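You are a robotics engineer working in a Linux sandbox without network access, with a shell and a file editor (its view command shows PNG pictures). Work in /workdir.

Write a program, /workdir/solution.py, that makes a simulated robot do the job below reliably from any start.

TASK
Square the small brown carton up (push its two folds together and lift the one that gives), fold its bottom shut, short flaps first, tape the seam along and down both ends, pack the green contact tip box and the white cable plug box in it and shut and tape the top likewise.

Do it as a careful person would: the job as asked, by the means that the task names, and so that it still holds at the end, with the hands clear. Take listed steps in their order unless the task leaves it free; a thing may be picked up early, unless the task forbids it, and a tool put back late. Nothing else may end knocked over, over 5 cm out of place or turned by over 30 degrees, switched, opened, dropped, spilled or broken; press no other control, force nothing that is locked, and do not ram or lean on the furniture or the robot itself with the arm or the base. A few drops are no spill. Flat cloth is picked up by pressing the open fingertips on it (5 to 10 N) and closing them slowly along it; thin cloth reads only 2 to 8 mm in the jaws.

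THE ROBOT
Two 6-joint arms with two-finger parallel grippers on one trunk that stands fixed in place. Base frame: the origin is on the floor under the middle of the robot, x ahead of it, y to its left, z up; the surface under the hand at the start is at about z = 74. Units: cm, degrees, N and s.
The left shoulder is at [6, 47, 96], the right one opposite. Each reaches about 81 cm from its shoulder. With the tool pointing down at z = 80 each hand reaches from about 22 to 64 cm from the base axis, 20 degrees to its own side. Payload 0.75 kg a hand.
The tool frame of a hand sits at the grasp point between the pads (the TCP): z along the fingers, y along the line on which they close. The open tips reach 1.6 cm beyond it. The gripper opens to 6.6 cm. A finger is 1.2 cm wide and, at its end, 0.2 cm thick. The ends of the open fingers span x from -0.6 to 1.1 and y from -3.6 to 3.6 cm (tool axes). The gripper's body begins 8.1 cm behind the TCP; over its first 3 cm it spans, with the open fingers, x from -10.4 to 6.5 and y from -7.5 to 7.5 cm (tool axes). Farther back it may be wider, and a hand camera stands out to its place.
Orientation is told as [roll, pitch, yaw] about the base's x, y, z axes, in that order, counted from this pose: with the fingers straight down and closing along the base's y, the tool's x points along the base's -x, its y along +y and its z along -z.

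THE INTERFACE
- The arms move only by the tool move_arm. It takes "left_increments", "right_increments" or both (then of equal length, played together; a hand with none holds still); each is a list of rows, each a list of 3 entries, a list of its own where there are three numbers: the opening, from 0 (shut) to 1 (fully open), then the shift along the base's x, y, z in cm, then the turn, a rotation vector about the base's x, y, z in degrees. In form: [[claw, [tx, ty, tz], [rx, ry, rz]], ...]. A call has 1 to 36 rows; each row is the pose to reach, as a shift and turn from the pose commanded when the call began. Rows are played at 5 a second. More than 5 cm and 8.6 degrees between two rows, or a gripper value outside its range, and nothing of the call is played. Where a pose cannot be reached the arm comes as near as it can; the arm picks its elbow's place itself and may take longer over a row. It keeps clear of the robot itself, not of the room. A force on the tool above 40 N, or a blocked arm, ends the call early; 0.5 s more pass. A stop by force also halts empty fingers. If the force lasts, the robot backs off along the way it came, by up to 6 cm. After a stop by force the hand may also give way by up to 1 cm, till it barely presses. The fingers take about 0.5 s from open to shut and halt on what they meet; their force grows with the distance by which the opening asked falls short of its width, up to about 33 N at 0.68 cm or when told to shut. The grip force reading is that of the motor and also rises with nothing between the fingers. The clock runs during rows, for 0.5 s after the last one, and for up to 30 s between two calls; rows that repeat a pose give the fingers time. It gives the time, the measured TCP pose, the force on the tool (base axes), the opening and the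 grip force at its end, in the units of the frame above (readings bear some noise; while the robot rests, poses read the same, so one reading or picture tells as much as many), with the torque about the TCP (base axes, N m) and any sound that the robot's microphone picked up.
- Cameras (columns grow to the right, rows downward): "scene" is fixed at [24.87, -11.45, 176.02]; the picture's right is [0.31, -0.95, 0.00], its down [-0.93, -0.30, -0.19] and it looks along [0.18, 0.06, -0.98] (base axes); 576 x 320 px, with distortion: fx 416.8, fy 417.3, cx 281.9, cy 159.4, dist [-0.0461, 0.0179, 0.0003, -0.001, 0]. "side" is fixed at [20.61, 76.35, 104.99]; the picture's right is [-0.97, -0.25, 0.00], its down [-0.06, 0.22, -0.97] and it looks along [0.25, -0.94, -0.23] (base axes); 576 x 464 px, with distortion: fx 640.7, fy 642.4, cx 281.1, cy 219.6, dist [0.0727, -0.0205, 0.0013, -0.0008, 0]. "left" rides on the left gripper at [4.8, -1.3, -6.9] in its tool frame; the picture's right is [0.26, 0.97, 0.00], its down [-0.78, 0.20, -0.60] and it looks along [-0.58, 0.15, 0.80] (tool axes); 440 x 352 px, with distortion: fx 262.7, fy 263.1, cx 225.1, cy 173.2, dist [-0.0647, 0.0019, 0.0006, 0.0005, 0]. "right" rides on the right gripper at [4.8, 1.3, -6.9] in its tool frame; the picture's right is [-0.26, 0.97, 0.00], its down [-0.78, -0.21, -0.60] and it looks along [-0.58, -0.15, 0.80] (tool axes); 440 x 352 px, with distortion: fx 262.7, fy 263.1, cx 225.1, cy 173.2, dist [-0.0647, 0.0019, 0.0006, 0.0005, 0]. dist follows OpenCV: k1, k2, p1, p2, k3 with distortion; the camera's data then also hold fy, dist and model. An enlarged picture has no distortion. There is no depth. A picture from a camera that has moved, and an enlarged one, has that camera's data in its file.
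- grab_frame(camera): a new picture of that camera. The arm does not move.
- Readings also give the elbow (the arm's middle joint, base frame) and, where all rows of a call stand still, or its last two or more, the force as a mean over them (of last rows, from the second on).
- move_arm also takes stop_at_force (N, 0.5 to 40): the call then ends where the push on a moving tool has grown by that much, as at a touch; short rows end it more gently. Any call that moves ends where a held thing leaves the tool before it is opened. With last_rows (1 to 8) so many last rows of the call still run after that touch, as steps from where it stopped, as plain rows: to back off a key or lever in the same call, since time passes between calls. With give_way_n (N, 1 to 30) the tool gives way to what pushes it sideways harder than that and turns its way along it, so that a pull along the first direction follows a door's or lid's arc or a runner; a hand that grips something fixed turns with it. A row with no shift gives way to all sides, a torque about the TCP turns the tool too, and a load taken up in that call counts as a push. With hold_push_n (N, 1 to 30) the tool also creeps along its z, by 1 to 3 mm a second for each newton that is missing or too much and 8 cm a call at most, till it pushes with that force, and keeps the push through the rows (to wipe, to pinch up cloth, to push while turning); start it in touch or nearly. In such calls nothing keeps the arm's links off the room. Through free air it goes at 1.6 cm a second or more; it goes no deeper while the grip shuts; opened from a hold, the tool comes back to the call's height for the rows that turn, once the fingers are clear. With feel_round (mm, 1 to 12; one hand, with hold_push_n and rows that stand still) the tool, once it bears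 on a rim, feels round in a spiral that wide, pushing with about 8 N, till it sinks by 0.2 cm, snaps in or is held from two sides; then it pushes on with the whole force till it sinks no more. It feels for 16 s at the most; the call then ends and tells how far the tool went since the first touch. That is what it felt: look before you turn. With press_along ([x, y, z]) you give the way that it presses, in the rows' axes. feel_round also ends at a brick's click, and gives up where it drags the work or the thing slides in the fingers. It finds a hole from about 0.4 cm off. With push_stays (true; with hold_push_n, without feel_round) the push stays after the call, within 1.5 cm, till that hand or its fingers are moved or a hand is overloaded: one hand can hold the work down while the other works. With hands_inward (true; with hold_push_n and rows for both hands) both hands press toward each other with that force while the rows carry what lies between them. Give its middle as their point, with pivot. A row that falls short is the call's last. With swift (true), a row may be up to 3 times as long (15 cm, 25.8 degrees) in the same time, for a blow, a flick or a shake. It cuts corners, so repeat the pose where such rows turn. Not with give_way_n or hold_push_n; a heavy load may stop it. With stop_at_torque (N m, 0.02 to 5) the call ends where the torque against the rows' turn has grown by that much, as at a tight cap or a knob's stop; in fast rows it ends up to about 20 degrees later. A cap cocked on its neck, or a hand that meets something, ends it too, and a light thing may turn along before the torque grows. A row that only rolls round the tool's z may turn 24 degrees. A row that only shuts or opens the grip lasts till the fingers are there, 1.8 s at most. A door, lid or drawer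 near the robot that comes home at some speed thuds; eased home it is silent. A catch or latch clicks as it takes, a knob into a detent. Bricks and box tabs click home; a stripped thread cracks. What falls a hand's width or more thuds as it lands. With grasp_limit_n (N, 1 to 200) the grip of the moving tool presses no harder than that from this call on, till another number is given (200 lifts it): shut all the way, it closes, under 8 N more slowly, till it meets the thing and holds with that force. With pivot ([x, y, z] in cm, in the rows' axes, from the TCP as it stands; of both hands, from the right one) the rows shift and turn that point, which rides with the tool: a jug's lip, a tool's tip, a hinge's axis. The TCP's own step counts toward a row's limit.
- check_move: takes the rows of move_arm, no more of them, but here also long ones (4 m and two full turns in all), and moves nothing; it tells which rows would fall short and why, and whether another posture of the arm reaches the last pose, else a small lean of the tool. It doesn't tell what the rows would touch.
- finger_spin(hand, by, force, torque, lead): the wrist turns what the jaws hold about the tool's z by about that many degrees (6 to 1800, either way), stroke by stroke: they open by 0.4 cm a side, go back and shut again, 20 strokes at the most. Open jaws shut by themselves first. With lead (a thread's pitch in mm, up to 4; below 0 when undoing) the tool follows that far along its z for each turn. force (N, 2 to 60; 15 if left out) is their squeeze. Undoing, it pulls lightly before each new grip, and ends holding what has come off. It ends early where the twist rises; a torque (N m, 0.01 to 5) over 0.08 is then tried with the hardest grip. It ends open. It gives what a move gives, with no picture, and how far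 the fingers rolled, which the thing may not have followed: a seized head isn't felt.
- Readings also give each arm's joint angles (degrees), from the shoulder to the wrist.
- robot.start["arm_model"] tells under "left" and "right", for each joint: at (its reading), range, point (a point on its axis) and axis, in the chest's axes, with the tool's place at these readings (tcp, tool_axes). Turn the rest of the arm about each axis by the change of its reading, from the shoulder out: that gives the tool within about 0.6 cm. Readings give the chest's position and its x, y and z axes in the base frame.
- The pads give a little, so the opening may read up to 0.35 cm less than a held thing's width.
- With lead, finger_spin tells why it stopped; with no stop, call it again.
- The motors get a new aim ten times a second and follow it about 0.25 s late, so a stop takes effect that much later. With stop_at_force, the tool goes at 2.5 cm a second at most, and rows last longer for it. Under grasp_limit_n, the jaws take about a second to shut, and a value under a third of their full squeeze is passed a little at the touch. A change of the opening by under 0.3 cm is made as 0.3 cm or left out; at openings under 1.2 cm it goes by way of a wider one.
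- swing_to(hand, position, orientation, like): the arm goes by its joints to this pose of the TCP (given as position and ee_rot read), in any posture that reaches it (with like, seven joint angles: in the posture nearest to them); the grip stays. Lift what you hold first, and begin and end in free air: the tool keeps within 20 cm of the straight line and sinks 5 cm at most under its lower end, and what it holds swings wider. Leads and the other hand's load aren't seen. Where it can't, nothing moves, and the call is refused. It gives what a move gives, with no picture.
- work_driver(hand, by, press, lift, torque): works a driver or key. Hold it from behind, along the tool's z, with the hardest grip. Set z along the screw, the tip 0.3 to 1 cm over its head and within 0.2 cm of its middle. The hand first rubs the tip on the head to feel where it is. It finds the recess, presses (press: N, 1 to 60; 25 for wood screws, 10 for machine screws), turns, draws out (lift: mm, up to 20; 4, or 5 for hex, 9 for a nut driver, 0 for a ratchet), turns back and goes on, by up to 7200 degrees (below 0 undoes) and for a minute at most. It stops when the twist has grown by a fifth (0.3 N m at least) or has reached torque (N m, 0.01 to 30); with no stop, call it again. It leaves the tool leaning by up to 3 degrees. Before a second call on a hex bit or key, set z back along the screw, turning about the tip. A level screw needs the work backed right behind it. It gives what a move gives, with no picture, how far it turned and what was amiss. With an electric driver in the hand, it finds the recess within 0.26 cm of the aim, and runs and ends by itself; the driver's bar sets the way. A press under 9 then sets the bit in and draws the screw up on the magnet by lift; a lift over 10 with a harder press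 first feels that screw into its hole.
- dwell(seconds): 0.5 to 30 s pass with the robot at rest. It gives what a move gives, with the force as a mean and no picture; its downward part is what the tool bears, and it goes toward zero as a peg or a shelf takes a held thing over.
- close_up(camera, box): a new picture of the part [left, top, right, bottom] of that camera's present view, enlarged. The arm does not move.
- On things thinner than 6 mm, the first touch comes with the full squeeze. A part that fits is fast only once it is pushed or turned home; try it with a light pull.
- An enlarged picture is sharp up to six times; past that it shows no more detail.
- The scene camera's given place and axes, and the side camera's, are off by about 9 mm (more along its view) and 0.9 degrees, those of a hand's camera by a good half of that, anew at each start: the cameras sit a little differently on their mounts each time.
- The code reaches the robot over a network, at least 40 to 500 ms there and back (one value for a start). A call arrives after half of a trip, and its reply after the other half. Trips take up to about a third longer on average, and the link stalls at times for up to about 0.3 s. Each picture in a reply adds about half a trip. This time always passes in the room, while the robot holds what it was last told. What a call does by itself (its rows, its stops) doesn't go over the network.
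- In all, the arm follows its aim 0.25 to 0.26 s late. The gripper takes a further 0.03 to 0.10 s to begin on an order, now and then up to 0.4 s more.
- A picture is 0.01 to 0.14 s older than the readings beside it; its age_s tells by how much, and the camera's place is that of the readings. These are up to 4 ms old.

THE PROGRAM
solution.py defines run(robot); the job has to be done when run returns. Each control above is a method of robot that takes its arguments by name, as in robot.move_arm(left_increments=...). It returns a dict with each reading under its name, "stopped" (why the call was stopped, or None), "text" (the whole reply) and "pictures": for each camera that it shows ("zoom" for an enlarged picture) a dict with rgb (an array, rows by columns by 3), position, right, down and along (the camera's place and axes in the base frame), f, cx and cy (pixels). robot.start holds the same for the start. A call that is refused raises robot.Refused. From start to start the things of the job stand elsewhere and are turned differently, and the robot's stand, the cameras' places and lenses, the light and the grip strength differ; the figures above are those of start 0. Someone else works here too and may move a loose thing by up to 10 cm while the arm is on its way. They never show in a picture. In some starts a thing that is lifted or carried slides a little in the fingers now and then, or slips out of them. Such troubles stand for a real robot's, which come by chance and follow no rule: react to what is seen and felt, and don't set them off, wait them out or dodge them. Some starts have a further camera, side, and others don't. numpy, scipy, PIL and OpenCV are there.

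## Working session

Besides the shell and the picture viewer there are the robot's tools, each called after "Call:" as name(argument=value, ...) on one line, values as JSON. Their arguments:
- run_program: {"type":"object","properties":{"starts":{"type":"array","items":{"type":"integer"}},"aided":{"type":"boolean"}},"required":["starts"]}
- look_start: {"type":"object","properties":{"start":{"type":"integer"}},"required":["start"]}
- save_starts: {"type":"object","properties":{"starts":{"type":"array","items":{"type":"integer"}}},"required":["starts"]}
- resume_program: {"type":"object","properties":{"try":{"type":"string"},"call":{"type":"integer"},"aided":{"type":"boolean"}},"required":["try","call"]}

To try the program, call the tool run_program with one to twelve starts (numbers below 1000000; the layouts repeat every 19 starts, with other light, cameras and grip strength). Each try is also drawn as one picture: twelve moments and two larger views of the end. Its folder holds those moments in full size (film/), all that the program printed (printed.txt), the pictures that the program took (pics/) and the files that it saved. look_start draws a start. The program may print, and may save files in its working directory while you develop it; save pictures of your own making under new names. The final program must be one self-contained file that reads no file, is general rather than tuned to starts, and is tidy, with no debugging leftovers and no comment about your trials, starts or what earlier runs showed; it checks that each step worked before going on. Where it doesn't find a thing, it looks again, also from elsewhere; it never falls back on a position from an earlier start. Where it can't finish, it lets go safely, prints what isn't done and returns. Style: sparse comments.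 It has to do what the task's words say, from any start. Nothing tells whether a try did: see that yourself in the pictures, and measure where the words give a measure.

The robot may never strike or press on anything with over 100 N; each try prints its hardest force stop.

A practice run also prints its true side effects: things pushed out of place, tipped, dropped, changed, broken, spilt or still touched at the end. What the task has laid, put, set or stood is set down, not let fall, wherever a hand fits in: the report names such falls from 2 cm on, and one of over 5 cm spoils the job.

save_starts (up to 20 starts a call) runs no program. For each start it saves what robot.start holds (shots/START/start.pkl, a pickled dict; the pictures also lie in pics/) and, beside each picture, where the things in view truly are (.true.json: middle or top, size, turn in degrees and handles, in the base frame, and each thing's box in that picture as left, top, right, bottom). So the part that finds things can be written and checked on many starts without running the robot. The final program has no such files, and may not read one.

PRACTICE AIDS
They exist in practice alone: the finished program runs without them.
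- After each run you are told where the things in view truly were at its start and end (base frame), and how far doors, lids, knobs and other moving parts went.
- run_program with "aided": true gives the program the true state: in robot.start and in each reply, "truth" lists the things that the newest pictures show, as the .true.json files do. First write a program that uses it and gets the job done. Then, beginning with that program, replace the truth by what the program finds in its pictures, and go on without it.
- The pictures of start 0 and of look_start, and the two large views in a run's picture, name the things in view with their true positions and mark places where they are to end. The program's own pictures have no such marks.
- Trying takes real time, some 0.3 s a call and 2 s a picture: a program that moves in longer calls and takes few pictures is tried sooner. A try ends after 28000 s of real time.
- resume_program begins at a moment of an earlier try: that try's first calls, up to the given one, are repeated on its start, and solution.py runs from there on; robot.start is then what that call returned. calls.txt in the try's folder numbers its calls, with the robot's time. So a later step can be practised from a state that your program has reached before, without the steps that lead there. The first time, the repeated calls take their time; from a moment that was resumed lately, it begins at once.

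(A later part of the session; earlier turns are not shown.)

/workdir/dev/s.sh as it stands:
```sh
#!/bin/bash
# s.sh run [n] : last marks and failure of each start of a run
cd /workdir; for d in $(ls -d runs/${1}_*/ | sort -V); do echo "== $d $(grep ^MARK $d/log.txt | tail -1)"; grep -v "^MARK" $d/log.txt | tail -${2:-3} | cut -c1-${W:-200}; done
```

Call:
run_program(starts=[1,3,4,7,13], aided=true)

```text
start 1: the program ran to its end; ended at 534 s after 321 calls; force stops 0; side effects: sp carton back bottom is still touched; sp carton front bottom is still touched; sp gun is still touched; picture: runs/092_start1/film.png
truly, at the start (base frame, cm): green contact tip box middle [46.7, 13.8, 75.7], turned 57.0 degrees; small brown carton inside top [44.1, -10.1, 82.8], turned -72.0 degrees; white cable plug box middle [58.4, 14.1, 76.2], turned 93.0 degrees; small brown carton front bottom flap middle [39.4, -11.6, 74.2], turned to 0.0 degrees (shut 90.0, open 0.0); small brown carton left bottom flap middle [38.7, -8.2, 74.9], turned to 0.0 degrees (shut 90.0, open 0.0); small brown carton back bottom flap middle [44.5, -27.8, 75.2], turned to 0.0 degrees (shut 90.0, open 0.0); small brown carton left wall middle [47.3, -5.4, 74.9], turned to 2.0 degrees (shut 90.0, open 0.0); small brown carton right bottom flap middle [46.0, -31.0, 74.5], turned to -0.0 degrees (shut 90.0, open 0.0); small brown carton back wall middle [53.5, -25.0, 75.2], turned to 178.0 degrees (shut 90.0, open 0.0); small brown carton right wall middle [54.6, -28.3, 74.5], turned to 2.0 degrees (shut 90.0, open 0.0); small brown carton left top flap middle [55.8, -2.7, 74.9], turned to 0.0 degrees (shut 90.0, open 0.0); small brown carton front top flap middle [57.3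, -5.9, 74.2], turned to 0.0 degrees (shut 90.0, open 0.0); small brown carton back top flap middle [62.4, -22.1, 75.2], turned to 0.0 degrees (shut 90.0, open 0.0); small brown carton right top flap middle [63.1, -25.6, 74.5], turned to -0.0 degrees (shut 90.0, open 0.0); folded orange t-shirt middle [61.0, 46.6, 76.9], turned -89.0 degrees; folded orange t-shirt middle [61.6, 45.8, 74.9], turned -91.0 degrees
truly, at the end (base frame, cm): small brown carton middle [52.4, -6.7, 87.6], turned 128.0 degrees; green contact tip box middle [41.8, 25.5, 75.7], turned 60.0 degrees; small brown carton inside top [45.6, -12.1, 92.1], turned 128.0 degrees; white cable plug box middle [60.6, 20.0, 76.2], turned 95.0 degrees; small brown carton front bottom flap middle [49.1, -9.4, 93.3], turned to 82.4 degrees (shut 90.0, open 0.0); small brown carton back bottom flap middle [41.9, -14.5, 93.2], turned to 82.9 degrees (shut 90.0, open 0.0); small brown carton right bottom flap middle [40.6, -5.8, 92.4], turned to 89.5 degrees (shut 90.0, open 0.0); small brown carton left bottom flap middle [50.4, -18.1, 92.4], turned to 89.4 degrees (shut 90.0, open 0.0); small brown carton back wall middle [38.6, -17.2, 87.6], turned to 91.2 degrees (shut 90.0, open 0.0); red tape gun middle [55.9, -25.0, 97.3], turned -40.0 degrees; small brown carton right wall middle [38.0, -2.4, 87.6], turned to 88.8 degrees (shut 90.0, open 0.0); small brown carton left wall middle [53.0, -21.6, 87.6], turned to 88.8 degrees (shut 90.0, open 0.0); small brown carton front top flap middle [52.3, -6.8, 78.3], turned to 2.1 degrees (shut 90.0, open 0.0); small brown carton back top flap middle [38.8, -17.0, 78.3], turned to 3.9 degrees (shut 90.0, open 0.0); small brown carton right top flap middle [38.0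, -2.4, 78.6], turned to 1.1 degrees (shut 90.0, open 0.0); small brown carton left top flap middle [53.0, -21.5, 78.6], turned to 0.0 degrees (shut 90.0, open 0.0)
truly, parts that move: small brown carton front bottom flap turns from 90 (shut) to 0 (open) degrees: 0 at the start, -0.7 to 90.3 on the way, 82.4 at the end; small brown carton left bottom flap turns from 90 (shut) to 0 (open) degrees: 0 at the start, 0 to 118.7 on the way, 89.4 at the end; small brown carton back bottom flap turns from 90 (shut) to 0 (open) degrees: 0 at the start, -3.3 to 90.3 on the way, 82.9 at the end; small brown carton left wall turns from 90 (shut) to 0 (open) degrees: 2 at the start, 2 to 135 on the way, 88.8 at the end; small brown carton right bottom flap turns from 90 (shut) to 0 (open) degrees: -0 at the start, -0.4 to 117.1 on the way, 89.5 at the end; small brown carton back wall turns from 90 (shut) to 0 (open) degrees: 178 at the start, 45 to 178 on the way, 91.2 at the end; small brown carton right wall turns from 90 (shut) to 0 (open) degrees: 2 at the start, 2 to 135 on the way, 88.8 at the end; small brown carton left top flap turns from 90 (shut) to 0 (open) degrees: 0 at the start, 0 to 0 on the way, 0 at the end

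start 3: the program ran to its end; ended at 333 s after 209 calls; force stops 0; side effects: wt pile was pushed out of place; picture: runs/092_start3/film.png
truly, at the start (base frame, cm): green contact tip box middle [48.6, 15.7, 75.7], turned 107.0 degrees; small brown carton inside top [49.5, -16.7, 82.8], turned -91.0 degrees; white cable plug box middle [63.1, 6.2, 76.2], turned -92.0 degrees; small brown carton back bottom flap middle [44.2, -33.6, 75.2], turned to 0.0 degrees (shut 90.0, open 0.0); small brown carton front bottom flap middle [44.5, -16.6, 74.2], turned to 0.0 degrees (shut 90.0, open 0.0); small brown carton left bottom flap middle [45.0, -13.1, 74.9], turned to 0.0 degrees (shut 90.0, open 0.0); small brown carton right bottom flap middle [44.5, -37.2, 74.5], turned to -0.0 degrees (shut 90.0, open 0.0); small brown carton back wall middle [53.6, -33.8, 75.2], turned to 178.0 degrees (shut 90.0, open 0.0); small brown carton left wall middle [54.0, -13.3, 74.9], turned to 2.0 degrees (shut 90.0, open 0.0); small brown carton right wall middle [53.5, -37.4, 74.5], turned to 2.0 degrees (shut 90.0, open 0.0); folded orange t-shirt middle [61.0, 41.6, 76.9], turned -89.0 degrees; small brown carton back top flap middle [63.0, -34.0, 75.2], turned to 0.0 degrees (shut 90.0, open 0.0); small brown carton front top flap middle [63.3, -17.0, 74.2], turned to 0.0 degrees (shut 90.0, open 0.0); small brown carton left top flap middle [63.0, -13.5, 74.9], turned to 0.0 degrees (shut 90.0, open 0.0); folded orange t-shirt middle [61.6, 40.8, 74.9], turned -91.0 degrees; small brown carton right top flap middle [62.5, -37.5, 74.5], turned to -0.0 degrees (shut 90.0, open 0.0)
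truly, at the end (base frame, cm): green contact tip box middle [55.5, 32.6, 75.7], turned 3.0 degrees; small brown carton inside top [42.6, 15.8, 82.8], turned -85.0 degrees; white cable plug box middle [37.4, 35.1, 76.2], turned -88.0 degrees; folded orange t-shirt middle [62.8, 49.6, 74.9], turned -105.0 degrees; folded orange t-shirt middle [62.6, 50.1, 76.9], turned -103.0 degrees; small brown carton left wall middle [46.7, 19.7, 74.9], turned to 2.0 degrees (shut 90.0, open 0.0); small brown carton right wall middle [48.9, -4.2, 74.5], turned to 2.0 degrees (shut 90.0, open 0.0); small brown carton left top flap middle [55.7, 20.6, 74.9], turned to -0.0 degrees (shut 90.0, open 0.0); small brown carton back wall middle [48.6, -0.7, 75.2], turned to 178.0 degrees (shut 90.0, open 0.0); small brown carton left bottom flap middle [37.8, 18.9, 74.9], turned to 0.1 degrees (shut 90.0, open 0.0); small brown carton right bottom flap middle [40.0, -5.0, 74.5], turned to 0.0 degrees (shut 90.0, open 0.0); small brown carton right top flap middle [57.9, -3.3, 74.5], turned to -0.0 degrees (shut 90.0, open 0.0); small brown carton back bottom flap middle [39.3, -1.5, 75.2], turned to 0.0 degrees (shut 90.0, open 0.0); small brown carton back top flap middle [58.0, 0.2, 75.2], turned to 0.0 degrees (shut 90.0, open 0.0); small brown carton front top flap middle [56.4, 17.1, 74.2], turned to 0.2 degrees (shut 90.0, open 0.0); small brown carton front bottom flap middle [37.7, 15.4, 74.2], turned to 0.1 degrees (shut 90.0, open 0.0)
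truly, parts that move: small brown carton back bottom flap turns from 90 (shut) to 0 (open) degrees: 0 at the start, 0 to 0 on the way, 0 at the end; small brown carton front bottom flap turns from 90 (shut) to 0 (open) degrees: 0 at the start, 0 to 0.1 on the way, 0.1 at the end; small brown carton left bottom flap turns from 90 (shut) to 0 (open) degrees: 0 at the start, 0 to 2 on the way, 0.1 at the end; small brown carton right bottom flap turns from 90 (shut) to 0 (open) degrees: -0 at the start, -0 to -0 on the way, 0 at the end; small brown carton back wall turns from 90 (shut) to 0 (open) degrees: 178 at the start, 80.5 to 178 on the way, 178 at the end; small brown carton left wall turns from 90 (shut) to 0 (open) degrees: 2 at the start, 2 to 99.5 on the way, 2 at the end; small brown carton right wall turns from 90 (shut) to 0 (open) degrees: 2 at the start, 2 to 99.5 on the way, 2 at the end; small brown carton back top flap turns from 90 (shut) to 0 (open) degrees: 0 at the start, 0 to 0 on the way, 0 at the end

start 4: the program ran to its end; ended at 546 s after 294 calls; force stops 0; side effects: sp carton back bottom is still touched; sp carton front bottom is still touched; picture: runs/092_start4/film.png
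truly, at the start (base frame, cm): small brown carton middle [42.5, -26.7, 74.2], turned -103.0 degrees; green contact tip box middle [38.2, 9.6, 75.7], turned 139.0 degrees; small brown carton inside top [38.2, -25.8, 82.8], turned -103.0 degrees; white cable plug box middle [54.9, 1.2, 76.2], turned -30.0 degrees; small brown carton back bottom flap middle [29.7, -41.3, 75.2], turned to 0.0 degrees (shut 90.0, open 0.0); small brown carton front bottom flap middle [33.4, -24.7, 74.2], turned to 0.0 degrees (shut 90.0, open 0.0); small brown carton left bottom flap middle [34.5, -21.4, 74.9], turned to 0.0 degrees (shut 90.0, open 0.0); small brown carton back wall middle [38.8, -43.3, 75.2], turned to 178.0 degrees (shut 90.0, open 0.0); small brown carton right bottom flap middle [29.3, -44.8, 74.5], turned to -0.0 degrees (shut 90.0, open 0.0); small brown carton left wall middle [43.3, -23.3, 74.9], turned to 2.0 degrees (shut 90.0, open 0.0); small brown carton back top flap middle [48.0, -45.4, 75.2], turned to 0.0 degrees (shut 90.0, open 0.0); folded orange t-shirt middle [51.0, 36.6, 76.9], turned -89.0 degrees; small brown carton front top flap middle [51.7, -28.8, 74.2], turned to 0.0 degrees (shut 90.0, open 0.0); small brown carton left top flap middle [52.1, -25.3, 74.9], turned to 0.0 degrees (shut 90.0, open 0.0); folded orange t-shirt middle [51.6, 35.8, 74.9], turned -91.0 degrees
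truly, at the end (base frame, cm): small brown carton middle [45.7, -9.3, 87.6], turned 135.0 degrees; green contact tip box middle [33.0, 16.5, 75.7], turned 140.0 degrees; small brown carton inside top [39.5, -15.4, 92.1], turned 135.0 degrees; white cable plug box middle [54.8, 13.6, 76.2], turned -89.0 degrees; small brown carton back bottom flap middle [35.9, -18.0, 92.8], turned to 88.5 degrees (shut 90.0, open 0.0); small brown carton right bottom flap middle [33.6, -9.6, 92.3], turned to 89.7 degrees (shut 90.0, open 0.0); small brown carton front bottom flap middle [42.6, -12.3, 92.9], turned to 88.0 degrees (shut 90.0, open 0.0); small brown carton left bottom flap middle [44.9, -20.6, 92.3], turned to 89.7 degrees (shut 90.0, open 0.0); small brown carton back wall middle [32.8, -21.0, 87.6], turned to 92.2 degrees (shut 90.0, open 0.0); small brown carton right wall middle [30.7, -6.5, 87.6], turned to 87.8 degrees (shut 90.0, open 0.0); red tape gun middle [46.9, -50.3, 76.9], turned -16.0 degrees; small brown carton left wall middle [47.8, -23.8, 87.6], turned to 87.8 degrees (shut 90.0, open 0.0); small brown carton right top flap middle [30.7, -6.4, 78.6], turned to -0.0 degrees (shut 90.0, open 0.0); small brown carton back top flap middle [33.0, -20.9, 78.3], turned to 2.7 degrees (shut 90.0, open 0.0); small brown carton front top flap middle [45.7, -9.2, 78.3], turned to -0.4 degrees (shut 90.0, open 0.0); small brown carton left top flap middle [47.8, -23.8, 78.7], turned to 0.0 degrees (shut 90.0, open 0.0)
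truly, parts that move: small brown carton back bottom flap turns from 90 (shut) to 0 (open) degrees: 0 at the start, -3.2 to 90.3 on the way, 88.5 at the end; small brown carton front bottom flap turns from 90 (shut) to 0 (open) degrees: 0 at the start, -0.5 to 90.3 on the way, 88 at the end; small brown carton left bottom flap turns from 90 (shut) to 0 (open) degrees: 0 at the start, 0 to 119.2 on the way, 89.7 at the end; small brown carton back wall turns from 90 (shut) to 0 (open) degrees: 178 at the start, 45 to 178 on the way, 92.2 at the end; small brown carton right bottom flap turns from 90 (shut) to 0 (open) degrees: -0 at the start, -0.8 to 117.4 on the way, 89.7 at the end; small brown carton left wall turns from 90 (shut) to 0 (open) degrees: 2 at the start, 2 to 135 on the way, 87.8 at the end; small brown carton back top flap turns from 90 (shut) to 0 (open) degrees: 0 at the start, -2.4 to 11.8 on the way, 2.7 at the end; small brown carton front top flap turns from 90 (shut) to 0 (open) degrees: 0 at the start, -9.4 to 3.1 on the way, -0.4 at the end

start 7: the program ran to its end; ended at 620 s after 305 calls; force stops 0; side effects: sp carton back bottom is still touched; sp carton front bottom is still touched; sp gun is still touched; picture: runs/092_start7/film.png
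truly, at the start (base frame, cm): green contact tip box middle [42.8, 25.3, 75.7], turned 3.0 degrees; small brown carton inside top [38.3, -13.9, 82.8], turned -75.0 degrees; white cable plug box middle [55.4, 13.8, 76.2], turned 111.0 degrees; small brown carton front bottom flap middle [33.5, -15.1, 74.2], turned to 0.0 degrees (shut 90.0, open 0.0); small brown carton left bottom flap middle [33.0, -11.7, 74.9], turned to 0.0 degrees (shut 90.0, open 0.0); small brown carton left wall middle [41.7, -9.3, 74.9], turned to 2.0 degrees (shut 90.0, open 0.0); small brown carton back bottom flap middle [37.9, -31.6, 75.2], turned to 0.0 degrees (shut 90.0, open 0.0); small brown carton back wall middle [47.0, -29.2, 75.2], turned to 178.0 degrees (shut 90.0, open 0.0); small brown carton left top flap middle [50.4, -7.0, 74.9], turned to 0.0 degrees (shut 90.0, open 0.0); small brown carton front top flap middle [51.7, -10.3, 74.2], turned to 0.0 degrees (shut 90.0, open 0.0); small brown carton right bottom flap middle [39.2, -34.9, 74.5], turned to -0.0 degrees (shut 90.0, open 0.0); small brown carton right wall middle [47.9, -32.6, 74.5], turned to 2.0 degrees (shut 90.0, open 0.0); small brown carton back top flap middle [56.0, -26.7, 75.2], turned to 0.0 degrees (shut 90.0, open 0.0); folded orange t-shirt middle [51.0, 51.6, 76.9], turned -89.0 degrees; folded orange t-shirt middle [51.6, 50.8, 74.9], turned -91.0 degrees; red tape gun middle [53.2, -48.1, 76.9], turned 10.0 degrees
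truly, at the end (base frame, cm): small brown carton middle [45.3, -8.9, 87.6], turned 127.0 degrees; green contact tip box middle [42.7, 29.4, 75.7], turned 3.0 degrees; small brown carton inside top [38.4, -14.1, 92.1], turned 127.0 degrees; white cable plug box middle [55.3, 20.4, 76.2], turned 90.0 degrees; small brown carton back bottom flap middle [34.5, -16.3, 92.7], turned to 89.6 degrees (shut 90.0, open 0.0); small brown carton front bottom flap middle [41.8, -11.5, 92.7], turned to 90.0 degrees (shut 90.0, open 0.0); small brown carton right bottom flap middle [33.3, -7.7, 92.3], turned to 89.7 degrees (shut 90.0, open 0.0); red tape gun middle [50.7, -30.9, 103.3], turned 102.0 degrees; small brown carton left bottom flap middle [43.0, -20.1, 92.3], turned to 89.7 degrees (shut 90.0, open 0.0); small brown carton back wall middle [31.0, -18.9, 87.6], turned to 92.1 degrees (shut 90.0, open 0.0); small brown carton right wall middle [30.8, -4.2, 87.6], turned to 87.9 degrees (shut 90.0, open 0.0); small brown carton left wall middle [45.5, -23.7, 87.6], turned to 87.9 degrees (shut 90.0, open 0.0); small brown carton back top flap middle [31.0, -19.0, 78.3], turned to -1.1 degrees (shut 90.0, open 0.0); small brown carton front top flap middle [44.9, -9.2, 78.3], turned to 5.7 degrees (shut 90.0, open 0.0); small brown carton right top flap middle [30.8, -4.2, 78.6], turned to -0.0 degrees (shut 90.0, open 0.0); small brown carton left top flap middle [45.4, -23.7, 78.6], turned to 0.3 degrees (shut 90.0, open 0.0)
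truly, parts that move: small brown carton front bottom flap turns from 90 (shut) to 0 (open) degrees: 0 at the start, -0.5 to 90.3 on the way, 90 at the end; small brown carton left bottom flap turns from 90 (shut) to 0 (open) degrees: 0 at the start, 0 to 116.7 on the way, 89.7 at the end; small brown carton left wall turns from 90 (shut) to 0 (open) degrees: 2 at the start, 2 to 135 on the way, 87.9 at the end; small brown carton back bottom flap turns from 90 (shut) to 0 (open) degrees: 0 at the start, -3.3 to 90.3 on the way, 89.6 at the end; small brown carton back wall turns from 90 (shut) to 0 (open) degrees: 178 at the start, 45 to 178 on the way, 92.1 at the end; small brown carton left top flap turns from 90 (shut) to 0 (open) degrees: 0 at the start, 0 to 0.4 on the way, 0.3 at the end; small brown carton front top flap turns from 90 (shut) to 0 (open) degrees: 0 at the start, -1.3 to 5.8 on the way, 5.7 at the end; small brown carton right bottom flap turns from 90 (shut) to 0 (open) degrees: -0 at the start, -0.1 to 114.9 on the way, 89.7 at the end

start 13: the program ran to its end; ended at 503 s after 269 calls; force stops 1, the hardest at 40 N; side effects: sp carton front bottom is still touched; sp carton right bottom is still touched; picture: runs/092_start13/film.png
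truly, at the start (base frame, cm): small brown carton middle [49.5, -30.1, 74.2], turned -82.0 degrees; green contact tip box middle [37.1, -3.1, 75.7], turned -113.0 degrees; small brown carton inside top [45.1, -30.7, 82.8], turned -82.0 degrees; white cable plug box middle [55.0, 2.5, 76.2], turned -81.0 degrees; small brown carton back bottom flap middle [42.6, -48.2, 75.2], turned to 0.0 degrees (shut 90.0, open 0.0); small brown carton right bottom flap middle [43.5, -51.6, 74.5], turned to -0.0 degrees (shut 90.0, open 0.0); small brown carton front bottom flap middle [40.2, -31.4, 74.2], turned to 0.0 degrees (shut 90.0, open 0.0); small brown carton back wall middle [51.9, -46.9, 75.2], turned to 178.0 degrees (shut 90.0, open 0.0); small brown carton left bottom flap middle [40.1, -27.9, 74.9], turned to 0.0 degrees (shut 90.0, open 0.0); small brown carton left wall middle [49.0, -26.6, 74.9], turned to 2.0 degrees (shut 90.0, open 0.0); folded orange t-shirt middle [51.0, 31.6, 76.9], turned -89.0 degrees; small brown carton back top flap middle [61.2, -45.6, 75.2], turned to 0.0 degrees (shut 90.0, open 0.0); folded orange t-shirt middle [51.6, 30.8, 74.9], turned -91.0 degrees; small brown carton front top flap middle [58.8, -28.7, 74.2], turned to 0.0 degrees (shut 90.0, open 0.0); small brown carton left top flap middle [57.9, -25.3, 74.9], turned to 0.0 degrees (shut 90.0, open 0.0); red tape gun middle [48.5, -68.5, 76.9], turned -7.0 degrees
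truly, at the end (base frame, cm): small brown carton middle [46.9, -12.0, 88.7], turned 112.0 degrees; green contact tip box middle [32.6, 14.3, 75.7], turned -45.0 degrees; small brown carton inside top [38.7, -14.9, 93.2], turned 112.0 degrees; white cable plug box middle [55.7, 11.4, 76.9], turned -60.0 degrees; small brown carton right bottom flap middle [35.7, -7.5, 92.7], turned to 88.0 degrees (shut 90.0, open 0.0); small brown carton left bottom flap middle [41.7, -22.0, 94.3], turned to 88.6 degrees (shut 90.0, open 0.0); small brown carton front bottom flap middle [43.1, -12.9, 95.6], turned to 65.3 degrees (shut 90.0, open 0.0); small brown carton right wall middle [34.3, -4.0, 87.5], turned to 89.3 degrees (shut 90.0, open 0.0); small brown carton left wall middle [43.4, -26.5, 89.9], turned to 89.3 degrees (shut 90.0, open 0.0); small brown carton back bottom flap middle [30.3, -17.6, 98.1], turned to -1.5 degrees (shut 90.0, open 0.0); small brown carton back wall middle [30.8, -18.4, 88.7], turned to 90.7 degrees (shut 90.0, open 0.0); small brown carton right top flap middle [34.6, -4.8, 78.6], turned to -0.0 degrees (shut 90.0, open 0.0); small brown carton front top flap middle [47.4, -12.9, 79.4], turned to -1.1 degrees (shut 90.0, open 0.0); small brown carton left top flap middle [43.7, -27.2, 81.0], turned to 1.1 degrees (shut 90.0, open 0.0); small brown carton back top flap middle [31.3, -19.2, 79.4], turned to 2.3 degrees (shut 90.0, open 0.0); carton leaflet middle [75.8, -31.0, 87.3], turned -89.0 degrees
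truly, parts that move: small brown carton back bottom flap turns from 90 (shut) to 0 (open) degrees: 0 at the start, -4.1 to 0.6 on the way, -1.5 at the end; small brown carton right bottom flap turns from 90 (shut) to 0 (open) degrees: -0 at the start, -0.8 to 116.7 on the way, 88 at the end; small brown carton front bottom flap turns from 90 (shut) to 0 (open) degrees: 0 at the start, -0.3 to 65.3 on the way, 65.3 at the end; small brown carton back wall turns from 90 (shut) to 0 (open) degrees: 178 at the start, 45 to 178 on the way, 90.7 at the end; small brown carton left bottom flap turns from 90 (shut) to 0 (open) degrees: 0 at the start, 0 to 120.1 on the way, 88.6 at the end; small brown carton left wall turns from 90 (shut) to 0 (open) degrees: 2 at the start, 2 to 135 on the way, 89.3 at the end; small brown carton back top flap turns from 90 (shut) to 0 (open) degrees: 0 at the start, -2.6 to 3.9 on the way, 2.3 at the end; small brown carton front top flap turns from 90 (shut) to 0 (open) degrees: 0 at the start, -2.4 to 1.4 on the way, -1.1 at the end
```

```bash
cd /workdir; dev/s.sh 092 4
```

```text
== runs/092_start1/ MARK take_gun 299
   317 ((13.5, -4.5, 8), 0, 0.8) roller [14.  -0.  -9.8] dev [-2. 10.  1.] e [-0.6  1.2 -0. ] w 2.18 c [ 45.4 -11.9 128. ]
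   319 ((13.5, -4.5, 8), 0, 1.2) roller [14.1  0.  -9.8] dev [-2. 10.  1.] e [-0.5  1.   0. ] w 2.18 c [ 45.4 -11.9 128. ]
   321 ((13.5, -4.5, 8), 0, 1.6) roller [14.  -0.1 -9.7] dev [-2. 11.  1.] e [-0.5  0.9  0. ] w 2.18 c [ 45.4 -11.9 128. ]
FAILED the tape does not take @ lay_tape>roll
== runs/092_start3/ MARK clear_boxes 98
   202 over F l[ 0.  0. -2.] r[-9. -8.  1.] l[-0.33  0.22 -0.49] r[-0.8  -0.82 -4.17] W2.0 c:[47.0, 16.2, 74.2] y-85.0 t0
   207 free l[-0.46  0.21 -0.62] r[-0.14 -0.14 -1.11] W2.0 c:[47.0, 16.2, 74.2] y-85.0 t0
  see 209 flat  2 [ 48.1   9.1 -84.3  78.5] 
FAILED the right hand cannot reach [ 50. -10.  97.] @ square_up>bend_over>approach>_travel2>travel
== runs/092_start4/ MARK take_gun 292
   290 gun l[-0.18 -0.23 -0.22] r[-0.04 -0.03 -0.2 ] W87.8 backB:90 backT:4 c:[45.5, -9.4, 87.6] y135.0 t90 frontB:90 leftB:90 rightB:90
  see 293 carto 1 [ 38.7 -15.6 -46.1   2.2  90.   90.   91.4] [-0.5 -0.3 -1.1]
  >> 294 stopped in row 12 (right hand): the held thing left the tool; the commanded pose is now the measured one
FAILED a thing slipped out of the fingers @ lay_tape>look_at_gun>_travel2>travel>move>play
== runs/092_start7/ MARK take_gun 300
  hold [ 2.3  -3.9   0.3   0.12] [0.36 1.81 0.06 0.03] 0.90
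  tilt 3 25
  >> 305 stopped in row 17 (right hand): the arm was blocked; the commanded pose is now the measured one
FAILED the arm was stopped: stopped in row 17 (right hand): the arm was blocked; the commanded pose is now the measured one @ lay_tape>_travel2>travel>move>play
== runs/092_start13/ MARK crease_left_flap 234
   264 twisted l[ 0.27 -0.08  0.93] r[ 0.02  0.25 -0.05] W89.0 backB:-4 backT:4 c:[47.5, -10.7, 87.6] y118.0 t90 frontB:39 frontT:-2 leftB:102 rightB:104
   267 twisted l[ 0.3  -0.09  2.16] r[ 0.11 -0.24 -0.25] W88.8 backT:2 c:[47.0, -12.0, 88.7] y112.0 t90 frontB:65 leftB:89 rightB:88
  >> 269 stopped in row 5 (right hand): the force on the tool passed its limit at 40 N (the readings are from after the stop); the commanded pose is now the measured one
FAILED the arm was stopped: stopped in row 5 (right hand): the force on the tool passed its limit at 40 N (the readings are from after the stop); the commanded pose is now the measured one @ crease_fl
```

```bash
cd /workdir && wc -l src/*.py
```

```text
  106 src/a_geom.py
  300 src/b_arm.py
  343 src/c_eye.py
  387 src/d_job.py
  138 src/dev_head.py
  217 src/e_flaps.py
  121 src/f_tape.py
   90 src/g_pack.py
 1702 total
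```

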